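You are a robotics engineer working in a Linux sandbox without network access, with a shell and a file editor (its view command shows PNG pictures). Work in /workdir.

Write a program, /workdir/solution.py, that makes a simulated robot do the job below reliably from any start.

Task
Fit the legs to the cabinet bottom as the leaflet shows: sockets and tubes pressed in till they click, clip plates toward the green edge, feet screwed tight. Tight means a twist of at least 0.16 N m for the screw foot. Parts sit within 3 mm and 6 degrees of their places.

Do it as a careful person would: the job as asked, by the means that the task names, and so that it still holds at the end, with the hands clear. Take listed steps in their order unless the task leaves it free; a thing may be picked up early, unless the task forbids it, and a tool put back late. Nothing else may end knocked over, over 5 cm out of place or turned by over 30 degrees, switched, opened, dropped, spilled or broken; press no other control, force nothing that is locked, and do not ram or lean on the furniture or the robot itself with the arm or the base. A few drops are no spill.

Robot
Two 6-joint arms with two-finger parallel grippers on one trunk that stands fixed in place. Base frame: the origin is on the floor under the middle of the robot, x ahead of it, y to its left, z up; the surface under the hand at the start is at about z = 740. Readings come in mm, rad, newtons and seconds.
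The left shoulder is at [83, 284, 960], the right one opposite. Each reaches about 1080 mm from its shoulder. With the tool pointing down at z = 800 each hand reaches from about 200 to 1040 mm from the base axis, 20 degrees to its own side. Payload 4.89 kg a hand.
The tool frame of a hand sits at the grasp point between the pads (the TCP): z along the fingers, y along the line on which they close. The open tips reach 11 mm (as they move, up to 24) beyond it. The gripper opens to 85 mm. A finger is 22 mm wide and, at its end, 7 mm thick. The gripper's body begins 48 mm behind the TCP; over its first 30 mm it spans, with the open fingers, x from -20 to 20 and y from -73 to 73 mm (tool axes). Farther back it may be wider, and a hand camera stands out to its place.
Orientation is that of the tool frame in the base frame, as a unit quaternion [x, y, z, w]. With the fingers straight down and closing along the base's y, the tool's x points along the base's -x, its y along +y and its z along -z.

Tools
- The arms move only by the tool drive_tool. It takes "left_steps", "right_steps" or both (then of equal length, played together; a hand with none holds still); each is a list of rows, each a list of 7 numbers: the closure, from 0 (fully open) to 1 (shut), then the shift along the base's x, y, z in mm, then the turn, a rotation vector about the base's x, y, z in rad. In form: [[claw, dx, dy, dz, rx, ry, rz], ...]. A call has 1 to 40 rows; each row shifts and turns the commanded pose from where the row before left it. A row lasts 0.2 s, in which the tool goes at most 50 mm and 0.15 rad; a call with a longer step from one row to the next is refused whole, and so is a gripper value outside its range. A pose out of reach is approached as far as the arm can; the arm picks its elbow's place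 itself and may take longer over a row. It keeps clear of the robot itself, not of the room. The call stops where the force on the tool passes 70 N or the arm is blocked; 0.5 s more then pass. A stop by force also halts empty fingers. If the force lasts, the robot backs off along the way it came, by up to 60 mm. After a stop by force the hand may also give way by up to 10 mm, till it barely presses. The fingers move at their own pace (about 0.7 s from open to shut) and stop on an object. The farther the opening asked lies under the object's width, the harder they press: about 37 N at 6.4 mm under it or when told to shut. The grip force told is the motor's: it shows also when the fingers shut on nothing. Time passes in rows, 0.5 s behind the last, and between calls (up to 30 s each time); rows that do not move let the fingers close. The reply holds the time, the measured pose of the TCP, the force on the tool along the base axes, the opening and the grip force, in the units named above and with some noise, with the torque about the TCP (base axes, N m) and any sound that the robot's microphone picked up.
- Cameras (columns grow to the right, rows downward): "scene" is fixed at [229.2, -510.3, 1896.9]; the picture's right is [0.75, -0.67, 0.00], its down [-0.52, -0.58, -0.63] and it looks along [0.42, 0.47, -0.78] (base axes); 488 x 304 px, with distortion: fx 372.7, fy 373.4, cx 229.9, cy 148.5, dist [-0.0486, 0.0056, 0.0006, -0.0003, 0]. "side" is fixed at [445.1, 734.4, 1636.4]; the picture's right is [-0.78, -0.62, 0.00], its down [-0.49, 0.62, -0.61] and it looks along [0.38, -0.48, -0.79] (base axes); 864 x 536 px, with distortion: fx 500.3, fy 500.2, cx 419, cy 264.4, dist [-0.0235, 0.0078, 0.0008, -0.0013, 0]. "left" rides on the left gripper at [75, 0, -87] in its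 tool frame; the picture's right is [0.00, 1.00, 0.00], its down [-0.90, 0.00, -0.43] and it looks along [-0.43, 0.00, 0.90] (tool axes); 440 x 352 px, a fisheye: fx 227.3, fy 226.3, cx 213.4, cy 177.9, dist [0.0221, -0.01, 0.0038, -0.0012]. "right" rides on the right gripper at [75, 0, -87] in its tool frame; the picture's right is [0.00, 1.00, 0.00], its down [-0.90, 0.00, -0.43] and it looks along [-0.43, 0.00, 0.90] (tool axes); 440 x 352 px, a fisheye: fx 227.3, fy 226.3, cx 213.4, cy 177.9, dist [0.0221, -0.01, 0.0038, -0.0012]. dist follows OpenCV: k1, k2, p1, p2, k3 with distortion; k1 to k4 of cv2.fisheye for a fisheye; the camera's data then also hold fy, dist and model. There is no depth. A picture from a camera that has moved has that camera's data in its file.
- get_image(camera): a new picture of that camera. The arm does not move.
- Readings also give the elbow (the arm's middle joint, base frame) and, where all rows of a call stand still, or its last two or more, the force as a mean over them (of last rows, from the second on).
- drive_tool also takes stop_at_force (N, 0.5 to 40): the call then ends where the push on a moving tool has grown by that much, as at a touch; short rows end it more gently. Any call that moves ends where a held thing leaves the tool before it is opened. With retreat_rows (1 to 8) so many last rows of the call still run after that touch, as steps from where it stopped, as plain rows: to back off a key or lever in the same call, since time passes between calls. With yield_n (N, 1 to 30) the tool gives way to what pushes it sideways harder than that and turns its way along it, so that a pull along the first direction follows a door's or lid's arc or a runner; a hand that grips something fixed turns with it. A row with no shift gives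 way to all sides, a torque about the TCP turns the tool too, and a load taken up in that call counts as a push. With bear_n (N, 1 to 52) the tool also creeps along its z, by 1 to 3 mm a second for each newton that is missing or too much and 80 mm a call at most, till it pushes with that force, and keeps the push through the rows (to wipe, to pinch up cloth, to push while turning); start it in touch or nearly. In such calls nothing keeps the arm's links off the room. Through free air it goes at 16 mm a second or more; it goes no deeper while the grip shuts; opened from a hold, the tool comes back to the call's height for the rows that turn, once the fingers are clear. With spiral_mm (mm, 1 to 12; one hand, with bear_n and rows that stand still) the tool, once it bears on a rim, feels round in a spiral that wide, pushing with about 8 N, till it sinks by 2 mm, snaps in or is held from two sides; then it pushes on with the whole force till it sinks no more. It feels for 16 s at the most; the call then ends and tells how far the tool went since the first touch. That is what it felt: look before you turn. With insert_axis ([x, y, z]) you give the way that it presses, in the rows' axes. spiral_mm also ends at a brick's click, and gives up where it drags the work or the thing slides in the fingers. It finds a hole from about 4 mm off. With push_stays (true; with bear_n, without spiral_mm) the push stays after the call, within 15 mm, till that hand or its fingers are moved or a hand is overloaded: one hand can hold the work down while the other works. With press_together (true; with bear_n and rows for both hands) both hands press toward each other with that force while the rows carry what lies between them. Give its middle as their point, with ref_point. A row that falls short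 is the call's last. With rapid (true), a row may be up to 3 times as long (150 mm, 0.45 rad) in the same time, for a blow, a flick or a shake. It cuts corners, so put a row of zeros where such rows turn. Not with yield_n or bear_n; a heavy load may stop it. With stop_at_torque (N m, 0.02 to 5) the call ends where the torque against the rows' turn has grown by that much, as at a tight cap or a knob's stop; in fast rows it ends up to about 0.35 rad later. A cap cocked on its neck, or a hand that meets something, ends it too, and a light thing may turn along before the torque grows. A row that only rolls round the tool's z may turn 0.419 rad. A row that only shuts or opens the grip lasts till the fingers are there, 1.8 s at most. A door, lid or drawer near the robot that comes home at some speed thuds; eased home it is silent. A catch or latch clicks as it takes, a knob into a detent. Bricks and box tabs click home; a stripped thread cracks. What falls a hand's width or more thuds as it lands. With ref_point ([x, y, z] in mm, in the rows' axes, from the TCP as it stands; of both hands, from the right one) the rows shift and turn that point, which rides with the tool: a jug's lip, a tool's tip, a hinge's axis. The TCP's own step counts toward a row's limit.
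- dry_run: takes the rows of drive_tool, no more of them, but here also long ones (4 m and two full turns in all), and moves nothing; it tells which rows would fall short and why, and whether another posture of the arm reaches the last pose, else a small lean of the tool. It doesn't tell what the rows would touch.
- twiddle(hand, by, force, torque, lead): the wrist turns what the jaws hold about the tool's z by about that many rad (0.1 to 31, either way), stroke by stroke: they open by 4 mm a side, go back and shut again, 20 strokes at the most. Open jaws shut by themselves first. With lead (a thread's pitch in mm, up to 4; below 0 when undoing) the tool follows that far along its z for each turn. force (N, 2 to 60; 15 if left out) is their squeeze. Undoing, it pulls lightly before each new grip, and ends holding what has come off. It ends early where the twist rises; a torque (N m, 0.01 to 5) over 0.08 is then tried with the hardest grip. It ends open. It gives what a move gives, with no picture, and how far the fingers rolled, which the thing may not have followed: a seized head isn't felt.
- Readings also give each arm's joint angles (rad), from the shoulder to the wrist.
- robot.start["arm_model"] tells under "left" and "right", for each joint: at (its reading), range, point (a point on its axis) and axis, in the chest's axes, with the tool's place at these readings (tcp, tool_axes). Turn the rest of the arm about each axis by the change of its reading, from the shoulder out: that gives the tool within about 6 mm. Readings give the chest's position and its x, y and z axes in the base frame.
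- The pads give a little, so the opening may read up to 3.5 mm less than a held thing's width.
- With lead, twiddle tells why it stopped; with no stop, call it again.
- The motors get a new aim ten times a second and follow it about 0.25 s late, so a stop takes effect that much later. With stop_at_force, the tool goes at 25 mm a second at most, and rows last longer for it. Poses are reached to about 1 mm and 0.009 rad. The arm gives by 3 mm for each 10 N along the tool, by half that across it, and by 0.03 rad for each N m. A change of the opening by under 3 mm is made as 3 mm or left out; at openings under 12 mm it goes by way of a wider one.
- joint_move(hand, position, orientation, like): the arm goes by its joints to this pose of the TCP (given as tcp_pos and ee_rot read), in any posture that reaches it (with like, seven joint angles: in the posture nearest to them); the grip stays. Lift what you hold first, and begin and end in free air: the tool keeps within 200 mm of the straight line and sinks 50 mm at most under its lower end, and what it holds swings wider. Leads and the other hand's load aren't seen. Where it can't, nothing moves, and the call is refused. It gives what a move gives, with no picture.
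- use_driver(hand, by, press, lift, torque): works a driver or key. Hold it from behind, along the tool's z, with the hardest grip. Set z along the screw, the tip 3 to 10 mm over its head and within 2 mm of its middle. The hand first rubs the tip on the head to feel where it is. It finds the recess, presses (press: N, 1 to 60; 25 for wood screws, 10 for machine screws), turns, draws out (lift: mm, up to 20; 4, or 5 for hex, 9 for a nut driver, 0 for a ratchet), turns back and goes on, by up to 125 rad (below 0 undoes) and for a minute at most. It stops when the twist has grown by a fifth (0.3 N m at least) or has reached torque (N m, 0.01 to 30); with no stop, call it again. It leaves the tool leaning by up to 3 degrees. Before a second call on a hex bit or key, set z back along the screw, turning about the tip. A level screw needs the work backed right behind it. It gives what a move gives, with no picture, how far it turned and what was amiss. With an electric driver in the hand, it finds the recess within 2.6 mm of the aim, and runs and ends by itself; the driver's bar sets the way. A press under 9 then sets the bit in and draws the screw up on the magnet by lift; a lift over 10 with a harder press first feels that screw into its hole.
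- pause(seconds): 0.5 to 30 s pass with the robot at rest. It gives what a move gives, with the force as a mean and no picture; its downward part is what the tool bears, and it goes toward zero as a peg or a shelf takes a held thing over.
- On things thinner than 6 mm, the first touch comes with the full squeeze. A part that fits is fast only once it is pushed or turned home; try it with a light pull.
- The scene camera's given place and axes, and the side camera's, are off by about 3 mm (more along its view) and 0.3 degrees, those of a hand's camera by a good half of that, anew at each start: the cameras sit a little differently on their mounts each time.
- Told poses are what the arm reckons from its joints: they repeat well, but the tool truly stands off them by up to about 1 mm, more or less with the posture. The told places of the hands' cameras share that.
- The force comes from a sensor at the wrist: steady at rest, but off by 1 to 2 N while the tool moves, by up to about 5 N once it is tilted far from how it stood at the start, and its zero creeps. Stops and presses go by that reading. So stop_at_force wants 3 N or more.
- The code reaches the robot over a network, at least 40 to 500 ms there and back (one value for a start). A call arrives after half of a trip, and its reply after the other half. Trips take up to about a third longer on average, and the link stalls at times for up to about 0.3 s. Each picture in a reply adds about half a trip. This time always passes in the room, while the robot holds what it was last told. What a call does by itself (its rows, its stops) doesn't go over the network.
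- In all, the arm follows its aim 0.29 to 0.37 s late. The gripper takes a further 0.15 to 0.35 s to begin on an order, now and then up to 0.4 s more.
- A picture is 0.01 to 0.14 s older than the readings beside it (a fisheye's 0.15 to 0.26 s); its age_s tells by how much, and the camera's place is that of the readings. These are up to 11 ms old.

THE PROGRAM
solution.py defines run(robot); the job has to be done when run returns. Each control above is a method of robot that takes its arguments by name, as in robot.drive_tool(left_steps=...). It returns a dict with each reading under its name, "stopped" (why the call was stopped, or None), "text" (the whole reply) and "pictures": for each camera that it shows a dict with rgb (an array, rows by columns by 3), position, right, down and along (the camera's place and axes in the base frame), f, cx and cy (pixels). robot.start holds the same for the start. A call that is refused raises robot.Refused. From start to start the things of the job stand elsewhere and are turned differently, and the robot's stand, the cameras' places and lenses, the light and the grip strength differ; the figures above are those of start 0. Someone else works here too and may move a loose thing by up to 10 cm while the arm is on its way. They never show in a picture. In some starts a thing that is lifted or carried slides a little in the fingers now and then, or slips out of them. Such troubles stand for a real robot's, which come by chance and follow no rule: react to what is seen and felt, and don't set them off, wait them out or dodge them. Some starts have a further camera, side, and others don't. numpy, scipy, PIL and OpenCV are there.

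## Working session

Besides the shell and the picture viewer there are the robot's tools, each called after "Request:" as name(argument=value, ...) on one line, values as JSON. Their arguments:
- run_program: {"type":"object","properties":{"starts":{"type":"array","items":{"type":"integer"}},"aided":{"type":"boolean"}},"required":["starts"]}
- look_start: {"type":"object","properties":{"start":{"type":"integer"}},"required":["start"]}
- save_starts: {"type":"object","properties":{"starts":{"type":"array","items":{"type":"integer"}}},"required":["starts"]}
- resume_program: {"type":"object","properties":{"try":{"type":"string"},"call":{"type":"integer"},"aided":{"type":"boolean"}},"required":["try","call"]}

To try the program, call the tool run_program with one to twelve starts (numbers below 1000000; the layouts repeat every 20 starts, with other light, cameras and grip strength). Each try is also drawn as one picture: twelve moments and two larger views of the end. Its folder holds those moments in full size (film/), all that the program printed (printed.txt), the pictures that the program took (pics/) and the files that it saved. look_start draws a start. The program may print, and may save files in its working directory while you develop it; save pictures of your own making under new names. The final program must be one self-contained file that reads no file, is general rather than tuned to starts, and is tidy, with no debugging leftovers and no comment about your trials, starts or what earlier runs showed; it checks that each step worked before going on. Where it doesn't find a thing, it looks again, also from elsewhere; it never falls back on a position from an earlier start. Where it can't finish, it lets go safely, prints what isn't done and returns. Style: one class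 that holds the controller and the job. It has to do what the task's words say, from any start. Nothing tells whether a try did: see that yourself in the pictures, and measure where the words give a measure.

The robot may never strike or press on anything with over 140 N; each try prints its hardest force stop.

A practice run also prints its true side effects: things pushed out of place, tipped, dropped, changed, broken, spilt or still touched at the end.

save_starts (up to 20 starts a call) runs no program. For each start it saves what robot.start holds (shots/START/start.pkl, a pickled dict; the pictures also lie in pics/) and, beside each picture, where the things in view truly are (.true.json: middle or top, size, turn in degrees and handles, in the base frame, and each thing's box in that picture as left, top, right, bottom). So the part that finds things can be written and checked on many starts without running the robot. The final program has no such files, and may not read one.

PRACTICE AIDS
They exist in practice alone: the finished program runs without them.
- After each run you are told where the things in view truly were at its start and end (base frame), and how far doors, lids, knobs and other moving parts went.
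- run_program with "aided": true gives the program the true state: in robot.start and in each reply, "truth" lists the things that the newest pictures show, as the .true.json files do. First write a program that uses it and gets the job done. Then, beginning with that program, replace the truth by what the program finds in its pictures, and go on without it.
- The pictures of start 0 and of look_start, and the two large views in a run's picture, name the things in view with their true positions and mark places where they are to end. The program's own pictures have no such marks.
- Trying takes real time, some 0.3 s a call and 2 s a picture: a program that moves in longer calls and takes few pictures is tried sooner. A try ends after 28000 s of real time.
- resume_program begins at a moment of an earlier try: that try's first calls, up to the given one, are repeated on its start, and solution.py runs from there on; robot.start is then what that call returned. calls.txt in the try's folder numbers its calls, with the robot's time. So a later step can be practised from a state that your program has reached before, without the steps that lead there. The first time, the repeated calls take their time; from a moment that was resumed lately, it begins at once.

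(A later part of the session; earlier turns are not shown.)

```bash
cd /workdir && ls && wc -l src/*.py && cat mk.sh && cat src/00_head.py src/05_init.py src/10_geom.py
```

```text
dev
mk.sh
pics
runs
shots
solution.py
src
start0
   99 src/00_head.py
   30 src/05_init.py
   67 src/10_geom.py
  187 src/20_see.py
   75 src/30_panel.py
  124 src/40_parts.py
  174 src/50_plan.py
  147 src/60_move.py
  505 src/70_job.py
 1408 total
#!/bin/sh
cd /workdir; cat src/*.py > solution.py
if [ "$1" = clean ]; then printf '\n\ndef run(robot):\n    LegFitter(robot).run()\n' >> solution.py; else cat dev/debug_tail.py >> solution.py; fi
python3 -c "import ast;ast.parse(open('solution.py').read())"; wc -l solution.py
"""Fits four legs to a cabinet bottom: sockets, tubes, kickboard clips, feet.

Lengths are in mm, angles in rad, forces in N. A hand pose is [x, y, z, yaw, pitch]: the jaws close along a level
line, yaw turns the hand about the vertical and pitch leans the fingers forward. A part's frame has its origin
under it on its axis, with z along that axis.
"""
from types import SimpleNamespace

import cv2
import numpy as np
from scipy.spatial.transform import Rotation

UP = np.array([0.0, 0.0, 1.0])
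DEG = np.pi / 180
HANDS = ("left", "right")
TABLE_GUESS = 740.0
FULL_OPENING = 85.0
CAMERA_MOUNT = {"position": (75, 0, -87), "right": (0, 1, 0), "down": (-0.9, 0, -0.43), "along": (-0.43, 0, 0.9)}
EDGE_BIAS = 0.2
LEAST_GAP = 2.5
TRAVEL_GAP = 14.0
FLOOR_BONUS = 10.0
TIP_GAP = 2.0
LEAST_SLACK = 6.0
APPROACH = 70.0
LEAVE = 50.0
LIFT = 25.0
RELEASE = 18.0
HOVER = 18.0
GRASP_PITCHES = np.array([-65, -55, -45, -35, -25, -15, -8, 0, 5, 10, 15, 20, 25, 30, 35, 40, 45, 50, 55, 60, 65]) * DEG
MOST_PITCH = 68 * DEG
WALL_ROOM = 18.0
TOUCH = 4.0
SIDE_STIFFNESS = 6.7
PRESS = 50.0
HARDEST_PRESS = 52.0
TRIES = 6
MOST_TURNS = 7
THREAD_PITCH = 3.0
TIGHT = 0.26
# Hand poses over the table on the left of the panel, in the panel's frame; mirrored for its right.
SURVEY_POSES = np.array([(-60, 110, 272, 0, 0), (-34, 305, 242, 0, 0), (26, 325, 232, 90 * DEG, 0),
                         (96, 355, 232, 0, 10 * DEG), (26, 345, 232, -90 * DEG, 0)])
SURVEY_SHIFTS = ((0, 0), (-60, 60), (60, 40), (-90, -80))
LEAFLET_LEAN = 27 * DEG
LEAFLET_HEIGHT = 310.0

# The cabinet bottom in its own frame: origin in the middle of its top face, green edge toward -x.
PANEL_HALF = np.array([133.0, 250.0])
PANEL_THICKNESS = 18.0
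GREEN_WIDTH = 6.0
LEG_SPOTS = {"rear left": (83.0, 190.0), "front left": (-81.0, 190.0),
             "rear right": (83.0, -190.0), "front right": (-81.0, -190.0)}
PEG_PATTERN = np.array([[20.0, 20.0], [-20.0, 20.0], [-20.0, -20.0], [20.0, -20.0]])

# The parts in the leaflet's order, and their heights over the panel's top: where each first meets its leg, how far it
# then sinks without force and where it ends.
ENTRY = {"socket": 0.0, "tube": 30.0, "clip": 130.0, "foot": 130.0}
REST = {"socket": -6.0, "tube": 7.0, "clip": 30.0, "foot": 122.0}
SEAT = {"socket": -10.0, "tube": 6.0, "clip": 30.0, "foot": 110.0}
CLIP_BORE = 17.0
CLIP_TIP = 14 * DEG

# How much of a part's outline has to lie on edges, and how much of it has to look solid, for it to count as seen.
LEAST_SHARE = {"socket": 0.4, "tube": 0.4, "clip": 0.33, "foot": 0.4}
LEAST_SHARE_FITTED = {"socket": 0.4, "tube": 0.3, "clip": 0.2, "foot": 0.4}
LEAST_FILL = {"socket": 0.7, "tube": 0.6, "clip": 0.3, "foot": 0.7}

# The pads close on the anchor, where the part has that width, and go past it by the bite, but not under the ledge.
# The hand stands at this yaw to the part or whole steps from it. The grips on its ring only move a clip about.
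GRIPS = {
    "socket": SimpleNamespace(anchor=(0, 0, 29), width=41.5, bite=18, ledge=13, yaw=0, step=90 * DEG),
    "tube": SimpleNamespace(anchor=(0, 0, 100), width=33.5, bite=17, ledge=0, yaw=0, step=10 * DEG),
    "clip": SimpleNamespace(anchor=(-28, 0, 9), width=44, bite=18, ledge=0, yaw=0, step=180 * DEG),
    "foot": SimpleNamespace(anchor=(0, 0, 33), width=56, bite=13, ledge=0, yaw=0, step=10 * DEG),
}
RING_GRIPS = (SimpleNamespace(anchor=(0, 0, 9), width=40, bite=18, ledge=0, yaw=0, step=180 * DEG),
              SimpleNamespace(anchor=(-21, 0, 15), width=18, bite=5, ledge=0, yaw=90 * DEG, step=180 * DEG))

# Shapes are unions of rounded boxes: x, y, yaw, half length, half width, corner radius, bottom, top.
SHAPES = {
    "panel": [(0, 0, 0, *PANEL_HALF, 0, -PANEL_THICKNESS, 0)],
    "socket": [(0, 0, 0, 27.9, 27.9, 0, 10, 13), (0, 0, 0, 0, 0, 19.9, 13, 40)]
    + [(x, y, 0, 0, 0, 3, 0, 10) for x, y in PEG_PATTERN],
    "tube": [(0, 0, 0, 0, 0, 16.3, 0, 122.6)],
    "clip": [(-28.1, 0, 0, 2.2, 21.9, 0, 0.4, 17.4), (-22, 0, 0, 5, 8.5, 0, 0.4, 17.4)]
    + [(18.7 * np.cos(a), 18.7 * np.sin(a), a, 1.7, 5.6, 0, 0.4, 17.4) for a in np.arange(52, 309, 32) * DEG],
    "foot": [(0, 0, 0, 0, 0, 27.8, 28, 40), (0, 0, 0, 0, 0, 19.9, 0, 28)],
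}
# The clip's ground plan: half of it from the plate round the open ring, then the whole.
CLIP_HALF = [(-30.3, 0), (-30.3, -21.7), (-25.8, -21.7), (-25.8, -8.5)]
CLIP_HALF += [(radius * np.cos(a), radius * np.sin(a)) for radius, ends in ((20.7, (-155.8, -36)), (17.1, (-36, -174)))
              for a in np.linspace(*ends, 12) * DEG]
CLIP_CONTOUR = np.vstack([CLIP_HALF, np.array(CLIP_HALF[:0:-1]) * [1, -1]])


class LegFitter:
    """Controller and job in one: it sees with the hand cameras, plans with a model of the cell and feels its way."""

    def __init__(self, robot):
        self.robot = robot
        self.reply = robot.start
        self.table = TABLE_GUESS
        self.table_span = self.panel = None
        self.walls, self.stands, self.loose = [], [], []
        self.surveyed = self.clicked = False
        self.legs = [SimpleNamespace(name=name, spot=np.array(spot), fitted=[], done=[])
                     for name, spot in LEG_SPOTS.items()]
        self.arms = {hand: self.read_arm(hand) for hand in HANDS}
        for hand in HANDS:
            self.take_aim(hand)

    def read_arm(self, hand):
        """An arm's state, with its link lengths taken from the robot's own model."""
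        start = self.robot.start
        model, chest = start["arm_model"][hand], np.array(start["chest axes"], float)
        points = np.array([*model["point"], model["tcp"]]) @ chest + start["chest position"]
        axes = np.array(model["axis"]) @ chest
        wrist = points[6] + axes[6] * ((points[5] - points[6]) @ axes[6])
        normal = axes[1] * np.sign(np.cross(points[4] - points[0], axes[1])[2])
        upper, fore = (np.linalg.norm(np.cross(points[b] - points[a], normal)) for a, b in ((1, 3), (3, 4)))
        return SimpleNamespace(
            base=points[0], upper=upper, fore=fore, offset=(wrist - points[0]) @ normal,
            link=abs((wrist - points[4]) @ axes[5]), length=np.linalg.norm(points[7] - wrist),
            roll_limit=model["range"][6][1], winding=np.sign([axes[0, 2], axes[6] @ (wrist - points[7])]),
            opening=start[hand + "_width"], claw=0.0, held=None, held_width=0.0, parked=False,
            mount=np.array(CAMERA_MOUNT["position"], float), wood=np.array([200.0, 170.0, 130.0]),
            bias=np.zeros(3), level=None, pictures=0, pose=np.zeros(5), aim=None)

    # ------------------------------------------------------------------ geometry

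    @staticmethod
    def about_z(angle):
        c, s = np.cos(angle), np.sin(angle)
        return np.array([[c, -s, 0.0], [s, c, 0.0], [0.0, 0.0, 1.0]])

    @staticmethod
    def wrap(angle, period=2 * np.pi):
        return (angle + period / 2) % period - period / 2

    @staticmethod
    def tool_axes(pose):
        """Rotation matrices of hand poses; their columns are the tool's x, y and z."""
        cy, sy, cp, sp = np.cos(pose[..., 3]), np.sin(pose[..., 3]), np.cos(pose[..., 4]), np.sin(pose[..., 4])
        rows = [[-cp * cy, -sy, sp * cy], [-cp * sy, cy, sp * sy], [-sp, 0 * sp, -cp]]
        return np.stack([np.stack(row, -1) for row in rows], -2)

    @staticmethod
    def tip_reach(opening):
        """How far the fingertips stand beyond the TCP."""
        return np.sqrt(57.0 ** 2 - (opening / 2 - 6.5) ** 2) - 33.3

    @staticmethod
    def make(kind, pos, rot, shape=None):
        shape = np.array(SHAPES[kind] if shape is None else shape, float)
        return SimpleNamespace(kind=kind, pos=np.array(pos, float), rot=np.array(rot, float), shape=shape)

    def corners(self, box, sides=32):
        """Vertices of one rounded box of a shape."""
        x, y, yaw, half_x, half_y, radius, bottom, top = box
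        count = sides if radius else 4
        angle = (np.arange(count) + 0.5) * 2 * np.pi / count
        ring = np.stack([np.cos(angle), np.sin(angle), 0 * angle], 1)
        ring = (np.sign(ring) * [half_x, half_y, 0] + radius * ring) @ self.about_z(yaw).T + [x, y, 0]
        return np.vstack([ring + bottom * UP, ring + top * UP])

    @staticmethod
    def distance(thing, points):
        """Signed distance from points to a thing."""
        local = (points - thing.pos) @ thing.rot
        nearest = np.inf
        for x, y, yaw, half_x, half_y, radius, bottom, top in thing.shape:
            dx, dy = local[..., 0] - x, local[..., 1] - y
            u = np.abs(dx * np.cos(yaw) + dy * np.sin(yaw)) - half_x
            v = np.abs(dy * np.cos(yaw) - dx * np.sin(yaw)) - half_y
            side = np.hypot(np.maximum(u, 0), np.maximum(v, 0)) + np.minimum(np.maximum(u, v), 0) - radius
            end = np.abs(local[..., 2] - (bottom + top) / 2) - (top - bottom) / 2
            gap = np.hypot(np.maximum(side, 0), np.maximum(end, 0)) + np.minimum(np.maximum(side, end), 0)
            nearest = np.minimum(nearest, gap)
        return nearest

    @staticmethod
    def middle(thing):
        return thing.pos + thing.rot[:, 2] * (thing.shape[:, 6].min() + thing.shape[:, 7].max()) / 2

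    def jaws(self, tcp, tool, opening):
        """The gripper as its camera sees it, extruded along the closing line: four boxes of fingertips, then links."""
        gap, tip = opening / 2, self.tip_reach(opening)
        half = [(tip - 19, 6.6, 13.3, 3.7, gap - 0.1, gap + 6.2), (tip - 26.3, 7, 11, 3, gap + 5, gap + 10),
                (tip - 46, 11, 7, 0, gap, gap + 15), (-78, 12, 27, 0, gap + 8, 56 + 0.22 * opening)]
        half += [(z, 19, 5, 0, y - 5, y + 8) for z, y in np.linspace([tip - 54, gap + 4], [-72, 16], 4)]
        half += [(-75, 20, 21, 0, 0, 30)]
        shape = [(0, z, 0, wide, long, radius, *sorted((side * inner, side * outer)))
                 for z, wide, long, radius, inner, outer in half for side in (-1, 1)]
        return self.make("jaws", tcp, tool[:, [0, 2, 1]] * [1, 1, -1], shape)
```

```bash
cd /workdir && cat src/20_see.py src/30_panel.py
```

```text
    # ------------------------------------------------------------------ pictures

    @staticmethod
    def camera_axes(picture):
        u, _, v = np.linalg.svd(np.array([picture["right"], picture["down"], picture["along"]], float).T)
        return u @ v

    def make_view(self, hand, picture):
        """Wraps a hand camera's picture with its calibrated place and the maps that the searches use."""
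        arm = self.arms[hand]
        tool = self.camera_axes(picture) @ self.camera_axes(CAMERA_MOUNT).T
        tcp = np.asarray(picture["position"], float) - tool @ CAMERA_MOUNT["position"]
        view = SimpleNamespace(picture=picture, tool=tool, tcp=tcp, origin=tcp + tool @ arm.mount,
                               axes=self.camera_axes(picture))
        rgb = cv2.GaussianBlur(np.asarray(picture["rgb"], np.float32), (0, 0), 0.7)
        rows, columns = np.indices(rgb.shape[:2])
        view.lit = np.hypot(columns - picture["cx"], rows - picture["cy"]) < 1.07 * picture["f"]
        view.seen = view.lit & ~self.paint(view, self.jaws(tcp, tool, arm.opening), 4)
        red, green, blue = np.moveaxis(rgb, 2, 0)
        woody = view.seen & (red > 1.25 * blue) & (red > green) & (red > 0.55 * np.percentile(red[view.seen], 95))
        if woody.sum() > 3000:
            arm.wood = np.median(rgb[woody], axis=0)
        red, green, blue = np.moveaxis(rgb / arm.wood.astype(np.float32), 2, 0)
        view.light = (red + green) / 2
        view.warm = (1.45 * red - blue) / 0.45
        view.wood = (blue < 1.15 * red) & (red > 0.45) & (green < 1.1 * red)
        view.green = (green > 1.3 * red) & (green > 0.93 * blue) & (green > 0.3)
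        bare = np.maximum((view.warm - 0.25) / 0.35, (view.light - 0.95) / 0.15)
        view.solid = np.clip(1 - bare, 0, 1)
        return view

    @staticmethod
    def project(view, points):
        lens, local = view.picture, (points - view.origin) @ view.axes
        radius = np.maximum(np.hypot(local[..., 0], local[..., 1]), 1e-9)
        angle = np.arctan2(radius, local[..., 2])
        bent = angle * np.polyval([*lens["dist"][3::-1], 1], np.minimum(angle, 1.3) ** 2)
        return local[..., :2] * (bent / radius)[..., None] * [lens["f"], lens["fy"]] + [lens["cx"], lens["cy"]]

    @staticmethod
    def on_level(view, pixels, height):
        """Where the rays through these pixels meet a level plane."""
        lens = view.picture
        flat = (pixels - [lens["cx"], lens["cy"]]) / [lens["f"], lens["fy"]]
        bent = angle = np.maximum(np.linalg.norm(flat, axis=-1, keepdims=True), 1e-9)
        for _ in range(6):
            angle = bent / np.polyval([*lens["dist"][3::-1], 1], angle ** 2)
        rays = np.concatenate([flat * np.sin(angle) / bent, np.cos(angle)], -1) @ view.axes.T
        return view.origin + rays * (height - view.origin[2]) / np.minimum(rays[..., 2:], -1e-3)

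    @staticmethod
    def sample(image, pixels):
        grid = pixels.reshape(len(pixels), -1, 2).astype(np.float32)
        values = cv2.remap(np.asarray(image, np.float32), grid[..., 0], grid[..., 1], cv2.INTER_LINEAR)
        return values.reshape(pixels.shape[:-1])

    def paint(self, view, thing, margin):
        """The pixels that a thing covers, widened by a margin."""
        mask = np.zeros(view.lit.shape, np.uint8)
        for box in thing.shape:
            corners = self.corners(box, 16)
            bottom, top = np.split(corners, 2)
            points = np.vstack([corners, (bottom + top) / 2]) @ thing.rot.T + thing.pos
            cv2.fillConvexPoly(mask, cv2.convexHull(self.project(view, points).round().astype(np.int32)), 1)
        return cv2.dilate(mask, cv2.getStructuringElement(cv2.MORPH_ELLIPSE, (2 * margin + 1,) * 2)) > 0

    def outline(self, view, thing):
        """Points on a thing's silhouette, about 3 pixels apart, with their pixels and outward normals."""
        eye = (view.origin - thing.pos) @ thing.rot
        ahead = (self.middle(thing) - view.origin) @ thing.rot
        ahead /= np.linalg.norm(ahead)
        across = np.cross(view.axes[:, 1] @ thing.rot, ahead)
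        across /= np.linalg.norm(across)
        basis = np.stack([across, np.cross(ahead, across), ahead], 1)

        def flatten(points):
            local = (points - eye) @ basis
            return view.picture["f"] * local[:, :2] / np.maximum(local[:, 2:], 1.0)

        points, tangents, owners, hulls = [], [], [], []
        for number, box in enumerate(thing.shape):
            corners = self.corners(box)
            ring = corners[cv2.convexHull(flatten(corners).astype(np.float32), returnPoints=False)[:, 0]]
            flat = flatten(ring)
            edges, steps = np.roll(flat, -1, 0) - flat, np.roll(ring, -1, 0) - ring
            lengths = np.maximum(np.linalg.norm(edges, axis=1), 1e-6)
            normals = np.stack([edges[:, 1], -edges[:, 0]], 1) / lengths[:, None]
            hulls.append((normals, (normals * flat).sum(1)))
            ends = np.cumsum(lengths)
            marks = np.arange(1.5, ends[-1], max(3.0, ends[-1] / 400))
            edge = np.searchsorted(ends, marks)
            points.append(ring[edge] + steps[edge] * (1 - (ends[edge] - marks) / lengths[edge])[:, None])
            tangents.append(steps[edge] / lengths[edge, None])
            owners.append(np.full(len(edge), number))
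        points, tangents, owners = np.vstack(points), np.vstack(tangents), np.concatenate(owners)
        flat, keep = flatten(points), np.ones(len(points), bool)
        for number, (normals, offsets) in enumerate(hulls):
            keep &= (owners == number) | ((flat @ normals.T - offsets).max(1) > np.where(owners < number, -0.3, 0.3))
        return self.edge_marks(view, thing, points[keep], tangents[keep])

    def clip_edges(self, view, clip):
        """Like outline, for a clip: its top may be as bright as the ground, so only its dark sides are followed."""
        eye, (bottom, top) = (view.origin - clip.pos) @ clip.rot, clip.shape[0, 6:]
        corners, rise = np.column_stack([CLIP_CONTOUR, np.full(len(CLIP_CONTOUR), bottom)]), (top - bottom) * UP
        sides = np.roll(corners, -1, 0) - corners
        facing = (np.cross(sides, UP) * (eye - corners)).sum(1) > 0
        strokes = [stroke for corner, side in zip(corners[facing], sides[facing])
                   for stroke in ((corner, side), (corner + side + rise, -side))]
        strokes += [(corner + rise, -rise) if after else (corner, rise)
                    for corner, before, after in zip(corners, np.roll(facing, 1), facing) if before != after]
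        counts = [max(round(np.linalg.norm(way) / 2), 1) for _, way in strokes]
        points = np.array([start + way * (i + 0.5) / n for (start, way), n in zip(strokes, counts) for i in range(n)])
        tangents = np.repeat([way / np.linalg.norm(way) for _, way in strokes], counts, 0)
        sight = ((eye - points) * ((top - points[:, 2:]) / np.maximum(eye[2] - points[:, 2:], top)))[:, None]
        apart, skew = corners - points[:, None], np.cross(sight, sides)[..., 2] + 1e-9
        far, along = np.cross(apart, sides)[..., 2] / skew, np.cross(apart, sight)[..., 2] / skew
        shown = ~np.any((far > 0.02) & (far < 1) & (along > 0) & (along < 1), 1)
        return self.edge_marks(view, clip, points[shown], -tangents[shown])

    def edge_marks(self, view, thing, points, tangents):
        """Points on a thing's edges in the room and in a view, and the normals there from dark to light."""
        points, tangents = points @ thing.rot.T + thing.pos, tangents @ thing.rot.T
        pixels = self.project(view, points)
        along = self.project(view, points + 0.1 * tangents) - pixels
        return points, pixels, np.stack([along[:, 1], -along[:, 0]], 1) / np.linalg.norm(along, axis=1)[:, None]

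    def find_edges(self, image, pixels, normals, reach):
        """For each outline point the way along its normal to the best step from dark to light, and its size."""
        steps = np.arange(-reach - 1.5, reach + 1.6, 0.5)
        profiles = self.sample(image, pixels[:, None] + steps[:, None] * normals[:, None])
        rise, where = profiles[:, 4:] - profiles[:, :-4], steps[2:-2]
        peaks = (rise[:, 1:-1] >= rise[:, :-2]) & (rise[:, 1:-1] > rise[:, 2:])
        best = (rise[:, 1:-1] * peaks * np.exp(-0.5 * (where[1:-1] / reach) ** 2)).argmax(1)
        row = np.arange(len(best))
        before, peak, after = rise[row, best], rise[row, best + 1], rise[row, best + 2]
        shift = 0.25 * (after - before) / np.maximum(2 * peak - before - after, 1e-6)
        return where[best + 1] + np.clip(shift, -0.5, 0.5), peak * peaks[row, best]

    def fit(self, thing, views, freedom, reaches=(6, 4, 3, 2, 2)):
        """Moves a thing till its silhouette lies on the edges in the views; returns the share that does.

        Each row of freedom is a way that it may move (shift, turn), as large as that move is likely to be."""
        freedom = np.asarray(freedom, float)
        total, share = np.zeros(len(freedom) + 1), 0.0
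        for reach in reaches:
            centre = self.middle(thing)
            slopes, misses, sizes = [], [], []
            for view in views:
                points, pixels, normals = (self.clip_edges if thing.kind == "clip" else self.outline)(view, thing)
                seen = self.sample(view.seen, pixels) > 0.99
                if seen.sum() < 8:
                    continue
                points, pixels, normals = points[seen], pixels[seen], normals[seen]
                miss, size = self.find_edges(view.light, pixels, normals, reach)
                moves = freedom[:, None, :3] + np.cross(freedom[:, None, 3:], points - centre)
                slope = ((self.project(view, points + 0.01 * moves) - pixels) * normals).sum(2).T / 0.01
                slopes.append(np.column_stack([slope, np.full(len(slope), EDGE_BIAS)]))
                misses.append(miss - total[-1] * EDGE_BIAS)
                sizes.append(size)
            if not slopes:
                return 0.0
            slope, miss, size = np.vstack(slopes), np.concatenate(misses), np.concatenate(sizes)
            trust, step = np.clip((size - 0.03) / 0.1, 0, 1), np.zeros(len(total))
            for width in (reach, reach / 2, reach / 4):
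                weight = trust / (1 + ((miss - slope @ step) / width) ** 2) ** 2
                step = np.linalg.solve(slope.T * weight @ slope + np.eye(len(total)), slope.T * weight @ miss - total)
            total += step
            move = step[:-1] @ freedom
            turn = Rotation.from_rotvec(move[3:]).as_matrix()
            thing.pos, thing.rot = centre + turn @ (thing.pos - centre) + move[:3], turn @ thing.rot
            share = float(np.mean(trust * np.exp(-((miss - slope @ step) / 0.9) ** 2)))
            thing.bias = total[-1] * EDGE_BIAS
        return share

    def calibrate(self, hand, views):
        """Finds how the camera sits on the hand from where its pictures show the open fingertips."""
        arm, first = self.arms[hand], views[0]
        tips, links = (self.jaws(first.tcp, first.tool, arm.opening) for _ in range(2))
        tips.shape, links.shape = tips.shape[:4], links.shape[4:]
        seen = first.lit & ~self.paint(first, links, 10)
        stack = [SimpleNamespace(**{**vars(first), "seen": seen, "light": view.light}) for view in views]
        share = self.fit(tips, stack, 2.0 * np.eye(6)[:3], (12, 8, 5, 3, 2, 2))
        if share > 0.4:
            arm.mount = (first.origin - tips.pos) @ first.tool
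        self.dbg = tips, stack[0]
        return share

    # ------------------------------------------------------------------ the panel

    def hole_marks(self, view):
        """Pixel centres of the small dark dots on white ground."""
        ground = cv2.morphologyEx(view.light, cv2.MORPH_CLOSE, cv2.getStructuringElement(cv2.MORPH_ELLIPSE, (19, 19)))
        depth = 1 - view.light / np.maximum(ground, 0.05)
        count, labels, stats, _ = cv2.connectedComponentsWithStats(((depth > 0.17) & view.seen).astype(np.uint8))
        marks = []
        for label in range(1, count):
            left, top, width, height, area = stats[label]
            if min(left, top) < 3 or max(width, height) > 24 or area < max(5, 0.55 * width * height):
                continue
            window = np.s_[top - 3:top + height + 3, left - 3:left + width + 3]
            own = labels[window] == label
            if not view.seen[window].all() or np.any(labels[window][~own]) or depth[window].max() < 0.28:
                continue
            weight = np.clip(depth[window] / depth[window].max() - 0.3, 0, 0.4) * own
            rows, columns = np.indices(weight.shape)
            marks.append([np.average(columns, weights=weight) + left - 3, np.average(rows, weights=weight) + top - 3])
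        return np.reshape(marks, (-1, 2))

    def find_panel(self, views):
        """Places the panel by its green edge: the line that most green lies on, with white on one side of it."""
        points = np.vstack([self.on_level(view, np.argwhere(view.green & view.seen)[:, ::-1].astype(float),
                                          self.table + PANEL_THICKNESS) for view in views])
        points = points[np.linalg.norm(points[:, :2], axis=1) < 1400]
        if len(points) < 150:
            return False
        on_line = np.zeros(len(points), bool)
        for yaw in np.arange(0, 180, 0.5) * DEG:
            bins = np.round((points @ self.about_z(yaw)[:, 0] + 1400) / 4).astype(int)
            near = np.abs(bins - np.convolve(np.bincount(bins), np.ones(3), "same").argmax()) <= 2
            on_line = near if near.sum() > on_line.sum() else on_line
        points = points[on_line]
        along = np.r_[np.linalg.svd(points[:, :2] - points[:, :2].mean(0), full_matrices=False)[2][0], 0]
        marks = np.sort(points @ along)
        counts = np.searchsorted(marks, marks + 2 * PANEL_HALF[1] + 6) - np.arange(len(marks))
        low, high = marks[counts.argmax()], marks[counts.argmax() + counts.max() - 1]
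        if high - low < 2 * PANEL_HALF[1] - 25:
            return False
        edge = points.mean(0) + along * ((low + high) / 2 - points.mean(0) @ along)
        strip = edge + np.linspace(-220, 220, 23)[:, None] * along
        back = max((np.cross(along, UP), np.cross(UP, along)), key=lambda way: np.nanmean(
            self.stack_views(views, strip + 35 * way, [view.light - view.warm for view in views])))
        self.panel = self.make("panel", edge + back * (PANEL_HALF[0] - GREEN_WIDTH / 2),
                               self.about_z(np.arctan2(back[1], back[0])))
        return True

    def match_holes(self, views, spots, freedom, gates):
        """Moves the panel till the holes at these spots lie on the dots in the views; returns how many do.

        Freedom is how far it is likely to be off in x, y, z and yaw."""
        holes = np.array([[*(spot + peg), 0] for spot in spots for peg in PEG_PATTERN])
        marks, total, matched = [self.hole_marks(view) for view in views], np.zeros(4), 0
        for gate in gates:
            points = holes @ self.panel.rot.T + self.panel.pos
            pivot, slopes, misses = points.mean(0), [], []
            for view, dots in zip(views, marks):
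                for dot, point in zip(dots, self.on_level(view, dots, pivot[2])):
                    hole = points[np.linalg.norm(points - point, axis=1).argmin()]
                    if np.linalg.norm(hole - point) < gate:
                        moves = np.vstack([np.eye(3), np.cross(UP, hole - pivot)]) * np.array(freedom)[:, None]
                        slopes.append((self.project(view, hole + 0.01 * moves) - self.project(view, hole)).T / 0.01)
                        misses.append(dot - self.project(view, hole))
            matched = len(slopes)
            if matched < 2:
                return 0
            slope, miss = np.vstack(slopes) / 0.4, np.concatenate(misses) / 0.4
            step = np.linalg.solve(slope.T @ slope + np.eye(4), slope.T @ miss - total)
            total += step
            turn = self.about_z(step[3] * freedom[3])
            self.panel.pos = pivot + turn @ (self.panel.pos - pivot) + step[:3] * freedom[:3]
            self.panel.rot = turn @ self.panel.rot
        return matched
```

```bash
cd /workdir && cat src/40_parts.py src/50_plan.py
```

```text
    # ------------------------------------------------------------------ the table and what is on it

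    def floor_under(self, points):
        """Height of the panel or the table under these points."""
        on_panel = np.all(np.abs((points - self.panel.pos) @ self.panel.rot)[..., :2] < PANEL_HALF, axis=-1)
        return np.where(on_panel, self.panel.pos[2], self.table)

    def grid(self, centre, half, cell):
        x, y = np.meshgrid(*(np.arange(-h, h, cell) + c for c, h in zip(centre, half)), indexing="ij")
        points = np.stack([x, y, 0 * x], -1)
        points[..., 2] = self.floor_under(points)
        return points

    def stack_views(self, views, points, images):
        """What each view's image holds at these points; NaN where the view doesn't show them."""
        layers = []
        for view, image in zip(views, images):
            pixels = self.project(view, points)
            layers.append(np.where(self.sample(view.seen, pixels) > 0.99, self.sample(image, pixels), np.nan))
        return np.array(layers)

    def map_room(self, views):
        """Finds the table's extent and the leaflet; the arms keep out of the unknown room beside the table."""
        points = self.grid(self.panel.pos[:2], (600, 900), 5.0)
        wood = (self.stack_views(views, points, [view.wood for view in views]) > 0.9).any(0)
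        flat = cv2.medianBlur((wood | (self.distance(self.panel, points) < 10)).astype(np.uint8), 5)
        labels = cv2.connectedComponents(flat)[1]
        top = labels == labels[labels.shape[0] // 2, labels.shape[1] // 2]
        self.table_span = np.array([np.percentile([row[mask, axis][end] for row, mask in zip(rows, masks) if mask.any()], 50 - 25 * side)
                                    for end, side in ((0, 1), (-1, -1))
                                    for axis, rows, masks in ((0, points.swapaxes(0, 1), top.T), (1, points, top))]).reshape(2, 2)
        (near, right), (far, left) = self.table_span
        self.walls = [self.make("wall", [(near + far) / 2, y, self.table], np.eye(3),
                                [(0, 0, 0, (far - near) / 2 + 150, 200, 0, -300, 1000)])
                      for y in (right - WALL_ROOM - 200, left + WALL_ROOM + 200)]
        inside = np.all((points[..., :2] > self.table_span[0] + 10) & (points[..., :2] < self.table_span[1] - 10), -1)
        covered = inside & ~top & (self.distance(self.panel, points) > 10)
        bulk = cv2.morphologyEx(covered.astype(np.uint8), cv2.MORPH_OPEN, np.ones((7, 7)))
        count, labels, stats, _ = cv2.connectedComponentsWithStats(bulk)
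        self.stands = []
        self.dbg = covered, wood
        for label in range(1, count):
            if stats[label, cv2.CC_STAT_AREA] * 25 < 30000:
                continue
            blob = labels == label
            front = np.array([column[mask][0] for column, mask in zip(points.swapaxes(0, 1), blob.T) if mask.any()])
            core = front[len(front) // 5:-len(front) // 5]
            rot = self.about_z(-np.arctan(np.polyfit(core[:, 1], core[:, 0], 1)[0]))
            local = (points[blob] - core.mean(0)) @ rot
            sides = np.percentile(local[local[:, 0] < 60, 1], [0, 100])
            lean = Rotation.from_rotvec([0, LEAFLET_LEAN, 0]).as_matrix()
            self.stands.append(self.make("leaflet", core.mean(0), rot @ lean,
                                         [(100, sides.mean(), 0, 106, np.ptp(sides) / 2 + 8, 0, -20, LEAFLET_HEIGHT)]))

    def rest_poses(self, kind):
        """The ways in which a part may rest on a level top, as parts resting about the origin."""
        yaws = {"socket": np.arange(0, 90, 15), "clip": np.arange(0, 360, 15)}.get(kind, [0])
        poses = [self.make(kind, [0, 0, 0], self.about_z(yaw * DEG)) for yaw in yaws]
        if kind == "tube":
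            for yaw in np.arange(0, 180, 12) * DEG:
                rot = self.about_z(yaw) @ Rotation.from_rotvec([0, np.pi / 2, 0]).as_matrix()
                poses.append(self.make(kind, 16.6 * UP - 62 * rot[:, 2], rot))
        return poses

    def on_top(self, thing, shift, turn):
        """The freedom of a thing that rests on a level top."""
        round_about_up = thing.kind in ("tube", "foot") and abs(thing.rot[2, 2]) > 0.9
        return np.diag([shift, shift, 0.7, 0, 0, 0 if round_about_up else turn])[[0, 1, 2, 5]]

    def propose(self, views, points, kinds):
        """Parts that may stand on this grid, by how well the space that is solid in all views matches them."""
        cell = points[1, 0, 0] - points[0, 0, 0]
        solid = [view.solid for view in views]
        slices = {z: np.fmin.reduce(self.stack_views(views, points + z * UP, solid)) for z in (13, 30, 70, 110)}
        grey = self.stack_views(views, points + 17 * UP, [view.solid * np.clip(view.light / 0.25 - 1.5, 0, 1) for view in views])
        grey = np.nansum(grey, 0) / np.maximum(np.isfinite(grey).sum(0), 1)
        offsets = np.arange(-30, 31) * cell
        patch = np.stack([*np.meshgrid(offsets, offsets, indexing="ij"), np.zeros((61, 61))], -1)
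        free = np.all((points[..., :2] > self.table_span[0] + 10) & (points[..., :2] < self.table_span[1] - 10), -1)
        for stand in self.stands:
            free &= self.distance(stand, points) > 5
        found = []
        for kind in kinds:
            poses, scores = self.rest_poses(kind), []
            for pose in poses:
                levels = []
                for z, image in ({17: grey} if kind == "clip" else slices).items():
                    gap = self.distance(pose, patch + z * UP)
                    core, band = gap < 0, (gap > 4) & (gap < 10)
                    if core.any():
                        kernel = core / core.sum() - 0.7 * band / band.sum()
                        levels.append(cv2.filter2D(np.nan_to_num(image).astype(np.float32), -1, kernel.astype(np.float32)))
                scores.append(np.mean(levels, 0))
            for group in {round(pose.rot[2, 2]) for pose in poses}:
                members = [i for i, pose in enumerate(poses) if round(pose.rot[2, 2]) == group]
                stack = np.array([scores[i] for i in members])
                best = stack.max(0) * free
                peaks = (best == cv2.dilate(best, np.ones((13, 13)))) & (best > (0.12 if kind == "clip" else 0.42))
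                for i, j in sorted(np.argwhere(peaks), key=lambda at: -best[at[0], at[1]])[:16]:
                    pose = poses[members[stack[:, i, j].argmax()]]
                    found += [self.make(kind, points[i, j] + pose.pos, self.about_z(turn * DEG) @ pose.rot)
                              for turn in ((0, 30, 60) if kind == "socket" else (0,))]
        return found

    def near_views(self, thing, views):
        """The few views that show a thing best."""
        def cost(view):
            middle = self.middle(thing)
            hidden = self.sample(view.seen, self.project(view, middle[None]))[0] < 0.99
            return np.linalg.norm(middle - view.origin) + 1000 * hidden
        return [view for view in sorted(views, key=cost)[:4] if cost(view) < 600]

    def find_parts(self, views, centre, half, kinds=tuple(SEAT)):
        """The loose parts that the views show about this centre."""
        candidates = self.propose(views, self.grid(centre[:2], half, 2.5), kinds)
        for thing in candidates:
            thing.share = self.fit(thing, self.near_views(thing, views), self.on_top(thing, 5, 0.2))
        self.dbg = candidates
        found = []
        for thing in sorted(candidates, key=lambda thing: -thing.share):
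            if thing.share > LEAST_SHARE[thing.kind] and all(np.linalg.norm((self.middle(thing) - self.middle(other))[:2]) > 32 for other in found):
                found.append(thing)
        return found

    # ------------------------------------------------------------------ planning

    def seated(self, kind, leg, height=None):
        """A part as it sits on a leg, or at another height over the panel on that leg's axis."""
        local = [*leg.spot, SEAT[kind] if height is None else height]
        return self.make(kind, self.panel.pos + self.panel.rot @ local, self.panel.rot)

    def hand_spheres(self, opening):
        """Spheres (x, y, z, radius) that cover the hand, in its tool frame."""
        gap, tip, outer = opening / 2, self.tip_reach(opening), 54 + 0.22 * opening
        quarter = [(7.5, gap + 3.5, tip - 3.5, 3.5), (2.5, gap + 3.5, tip - 3.5, 3.5), (5.5, gap + 5.5, tip - 13, 5.5),
                   (5.5, gap + 5.5, tip - 23, 5.5), (5.5, gap + 6, tip - 33, 6), (7, gap + 8, tip - 45, 9),
                   (12, gap / 2 + 10, -55, 8), (5, (gap + outer) / 2, -52, 11), (5, outer - 10, -56, 11),
                   (5, outer - 14, -80, 13), (8, 9, -60, 12), (6, 24, -70, 15)]
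        spheres = [(x * a, y * b, z, radius) for x, y, z, radius in quarter for a in (-1, 1) for b in (-1, 1)]
        return np.array(spheres + [(0, 0, -110, 42), (0, 0, -150, 42), (0, 0, -195, 44), (82, 0, -100, 24),
                                   (54, 0, -104, 20), (-42, -9, -101, 22), (-42, 9, -101, 22)])

    def posture(self, hand, poses):
        """The reach that is left at these poses (below 0 where they can't be taken) and spheres along the arm."""
        arm, tool = self.arms[hand], self.tool_axes(poses)
        wrist = poses[:, :3] - arm.length * tool[:, :, 2] - arm.base
        radius = np.maximum(np.hypot(wrist[:, 0], wrist[:, 1]), 200)
        azimuth = np.arctan2(wrist[:, 1], wrist[:, 0]) - np.arcsin(arm.offset / radius)
        normal = np.stack([-np.sin(azimuth), np.cos(azimuth), 0 * azimuth], 1)
        link = np.cross(tool[:, :, 2], normal)
        bend = np.maximum(np.linalg.norm(link, axis=1), 1e-6)
        link /= bend[:, None]
        joint = wrist - arm.link * link - arm.offset * normal
        span = np.linalg.norm(joint, axis=1)
        roll = np.arctan2(-(link * tool[:, :, 1]).sum(1), -(link * tool[:, :, 0]).sum(1))
        roll = poses[:, 3] - azimuth + self.wrap(roll - poses[:, 3] + azimuth)
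        slack = np.minimum(arm.upper + arm.fore - span, span - 220)
        slack = np.where((np.abs(roll) < arm.roll_limit - 0.12) & (bend > 0.45), slack, -1.0)
        along = (arm.upper ** 2 - arm.fore ** 2 + span ** 2) / (2 * span)
        rise = np.sqrt(np.maximum(arm.upper ** 2 - along ** 2, 0))
        elbow = (along[:, None] * joint + rise[:, None] * np.cross(joint, normal)) / span[:, None]
        centres = [wrist, wrist - arm.link * link, joint + 0.45 * arm.offset * normal, joint - 0.1 * arm.offset * normal]
        centres += [joint + (elbow - joint) * share for share in (0.2, 0.4, 0.6, 0.8, 1.0)]
        return slack, np.stack(centres, 1) + arm.base, np.array([54, 50, 42, 41, 40, 40, 42, 48, 60])

    def clearance(self, hand, poses, opening, held=None, loose=None):
        """The least gap from arm, hand and held part to the cell at each pose, and the reach that is left."""
        poses = np.reshape(poses, (-1, 5))
        slack, centres, radii = self.posture(hand, poses)
        spheres = self.hand_spheres(opening)
        if held is not None:
            points = np.vstack([self.corners(box, 8) for box in held.shape])
            points = np.vstack([points, points * [1, 1, 0.5]]) @ held.rot.T + held.pos
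            spheres = np.vstack([spheres, np.column_stack([points, np.ones(len(points))])])
        centres = np.hstack([centres, poses[:, None, :3] + spheres[:, :3] @ self.tool_axes(poses).swapaxes(1, 2)])
        radii = np.broadcast_to(np.r_[radii, spheres[:, 3]], centres.shape[:2])
        gaps = centres[..., 2] - self.table - radii + FLOOR_BONUS
        if self.panel is not None:
            above = centres[..., 2] - radii > self.panel.pos[2]
            gaps = np.minimum(gaps, self.distance(self.panel, centres) - radii + FLOOR_BONUS * above)
        for thing in self.walls + self.stands:
            gaps = np.minimum(gaps, self.distance(thing, centres) - radii)
        fitted = [self.seated(kind, leg) for leg in self.legs for kind in leg.fitted]
        for thing in fitted + (self.loose if loose is None else loose):
            near = np.linalg.norm(centres - self.middle(thing), axis=2) - radii < 100
            gaps[near] = np.minimum(gaps[near], self.distance(thing, centres[near]) - radii[near])
        return gaps.min(1), slack

    @staticmethod
    def strain(gap, slack):
        """What it costs to come this close to things and to the end of the arm's reach."""
        cost = np.maximum(14 - gap, 0) ** 2 / 40 + np.maximum(28 - slack, 0) ** 2 / 100
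        return np.where((gap > LEAST_GAP) & (slack > LEAST_SLACK), cost, np.inf)

    @staticmethod
    def line(start, end, step, turn=0.125):
        """Poses from the start (left out) to the end, in steps of at most this length and turn."""
        change = end - start
        count = int(np.ceil(max(np.linalg.norm(change[:3]) / step, np.hypot(*change[3:]) / turn, 1e-6)))
        return start + change * np.arange(1, count + 1)[:, None] / count

    def shifted(self, pose, shift=(0, 0, 0), back=0.0):
        """A pose moved by a shift, and back along its own fingers."""
        moved = np.array(pose, float)
        moved[..., :3] += np.asarray(shift) - back * self.tool_axes(moved)[..., 2]
        return moved

    def route(self, hand, goal):
        """Corner poses of the lowest clear way to a goal: up, across and down."""
        arm = self.arms[hand]
        start, (gap, slack) = arm.pose, self.clearance(hand, [arm.pose, goal], arm.opening, arm.held)
        if slack[1] < LEAST_SLACK / 2 or gap[1] < min(gap[0], 1):
            return None
        home = np.r_[arm.base[0] + 560, arm.base[1] * 0.2 if hand == "right" else arm.base[1]]
        for room in (TRAVEL_GAP, LEAST_GAP):
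            for pull in (0, 0.15, 0.5):
                for rise in (0, 15, 30, 50, 75, 100, 130, 170, 220):
                    height = max(start[2], goal[2]) + rise
                    ends = [np.r_[pose[:2], height, pose[3:]] for pose in (start, goal)]
                    inner = [np.r_[pose[:2] + pull * (home - pose[:2]), pose[2:]] for pose in ends]
                    for corners in ([ends[0], *inner, ends[1], goal], [*inner, goal])[:2 if pull else 1]:
                        stretches = [self.line(a, b, 12) for a, b in zip([start] + corners, corners)]
                        needs = [min(room, gap[0] - 1)] + [room] * (len(corners) - 2) + [min(room, gap[1] - 1)]
                        gaps, slack = self.clearance(hand, np.vstack(stretches), arm.opening, arm.held)
                        if slack[1:].min() > LEAST_SLACK / 2 and np.all(gaps > np.repeat(needs, [len(s) for s in stretches])):
                            return corners
        return None

    def grasps(self, part, grip):
        """Hand poses that take a part: the jaws close across its axis, the fingertips stay off what is under them."""
        axis = part.rot[:, 2]
        lying = axis[2] ** 2 < 0.5
        way, step = (axis, np.pi) if lying else (part.rot[:, 0], grip.step)
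        yaws = self.wrap(np.arctan2(way[1], way[0]) + grip.yaw, step) + step * np.arange(-20, 21)
        anchor = part.pos + part.rot @ grip.anchor
        floor = max(self.floor_under(anchor), 0 if lying else part.pos[2] + grip.ledge) + TIP_GAP
        poses = np.array([[*anchor, yaw, pitch] for yaw in yaws[np.abs(yaws) < 3.6] for pitch in GRASP_PITCHES])
        bite = np.minimum(grip.bite, (anchor[2] - floor - 11 * np.abs(np.sin(poses[:, 4]))) / np.cos(poses[:, 4]))
        poses[:, :3] += (bite - self.tip_reach(grip.width))[:, None] * self.tool_axes(poses)[:, :, 2]
        return poses[bite > -2]

    def in_hand(self, part, tcp, tool):
        return self.make(part.kind, (part.pos - tcp) @ tool, tool.T @ part.rot)

    def in_room(self, held, tcp, tool):
        return self.make(held.kind, tcp + tool @ held.pos, tool @ held.rot)

    def holds_at(self, held, target):
        """Hand poses that stand the held part upright at a target, in each turn that is as good as the target's."""
        pitch = np.arctan2(-held.rot[0, 2], -held.rot[2, 2])
        level = self.tool_axes(np.array([0, 0, 0, 0, pitch])) @ held.rot
        step = 2 * np.pi if held.kind == "clip" else GRIPS[held.kind].step
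        yaw = np.arctan2(target.rot[1, 0], target.rot[0, 0]) - np.arctan2(level[1, 0], level[0, 0])
        yaws = self.wrap(yaw, step) + step * np.arange(-20, 21)
        poses = np.array([[*target.pos, yaw, pitch] for yaw in yaws[np.abs(yaws) < 3.6]])
        poses[:, :3] -= self.tool_axes(poses) @ held.pos
        return poses

    def best_hold(self, hand, held, width, target, rise, loose=None):
        """The cost and the hand pose of the best way to lower the held part by that much onto a target."""
        poses = self.holds_at(held, target)
        if abs(poses[0, 4]) > MOST_PITCH:
            return np.inf, poses[0]
        samples = [self.shifted(poses, share * rise * UP) for share in (0, 0.25, 0.5, 0.75, 1)]
        gap, slack = self.clearance(hand, samples, width, None, loose)
        cost = self.strain(gap.reshape(5, -1).min(0), slack.reshape(5, -1).min(0))
        gap, slack = self.clearance(hand, [poses, self.shifted(poses, back=LEAVE)], width + RELEASE, None, loose)
        cost += 0.3 * self.strain(gap.reshape(2, -1).min(0), slack.reshape(2, -1).min(0))
        heading = np.arctan2(*(target.pos - self.arms[hand].base)[1::-1]) / 2
        cost += (poses[:, 3] - heading) ** 2 + (poses[0, 4] / 0.35) ** 2
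        return cost.min(), poses[cost.argmin()]

    def best_grasp(self, hand, part, grip, target, rise):
        """The cheapest plan to take a part so that it can be lowered onto a target; its cost is endless if none."""
        poses = self.grasps(part, grip)
        others = [thing for thing in self.loose if thing is not part]
        ways = []
        for spare, penalty in ((26, 0.0), (13, 1.0)):
            opening = min(grip.width + spare, FULL_OPENING)
            samples = [self.shifted(poses, back=back) for back in np.linspace(0, APPROACH, 5)]
            gap, slack = self.clearance(hand, samples, opening, None, others)
            own = self.clearance(hand, samples, opening, None, [part])[0]
            gap = np.where(own > 1.5, gap, -1).reshape(5, -1).min(0)
            lifted = self.clearance(hand, self.shifted(poses, LIFT * UP), grip.width, None, others)
            cost = self.strain(np.minimum(gap, lifted[0]), np.minimum(slack.reshape(5, -1).min(0), lifted[1]))
            cost += penalty + 0.4 * poses[:, 3] ** 2 + (poses[:, 4] / 0.5) ** 2 + (poses[:, 4] < 0)
            ways += [(c, pose, opening) for c, pose in zip(cost, poses) if np.isfinite(c)]
        plan, holds = SimpleNamespace(hand=hand, part=part, grip=grip, cost=np.inf, pose=None, opening=None), {}
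        for cost, pose, opening in sorted(ways, key=lambda way: way[0]):
            if cost >= plan.cost:
                break
            held = self.in_hand(part, pose[:3], self.tool_axes(pose))
            key = tuple(np.round(np.r_[held.rot[:, 2], held.rot[:, 0] * (part.kind == "clip")], 2))
            if key not in holds:
                holds[key] = self.best_hold(hand, held, grip.width, target, rise, others)[0]
            if cost + holds[key] < plan.cost:
                plan.cost, plan.pose, plan.opening = cost + holds[key], pose, opening
        return plan
```

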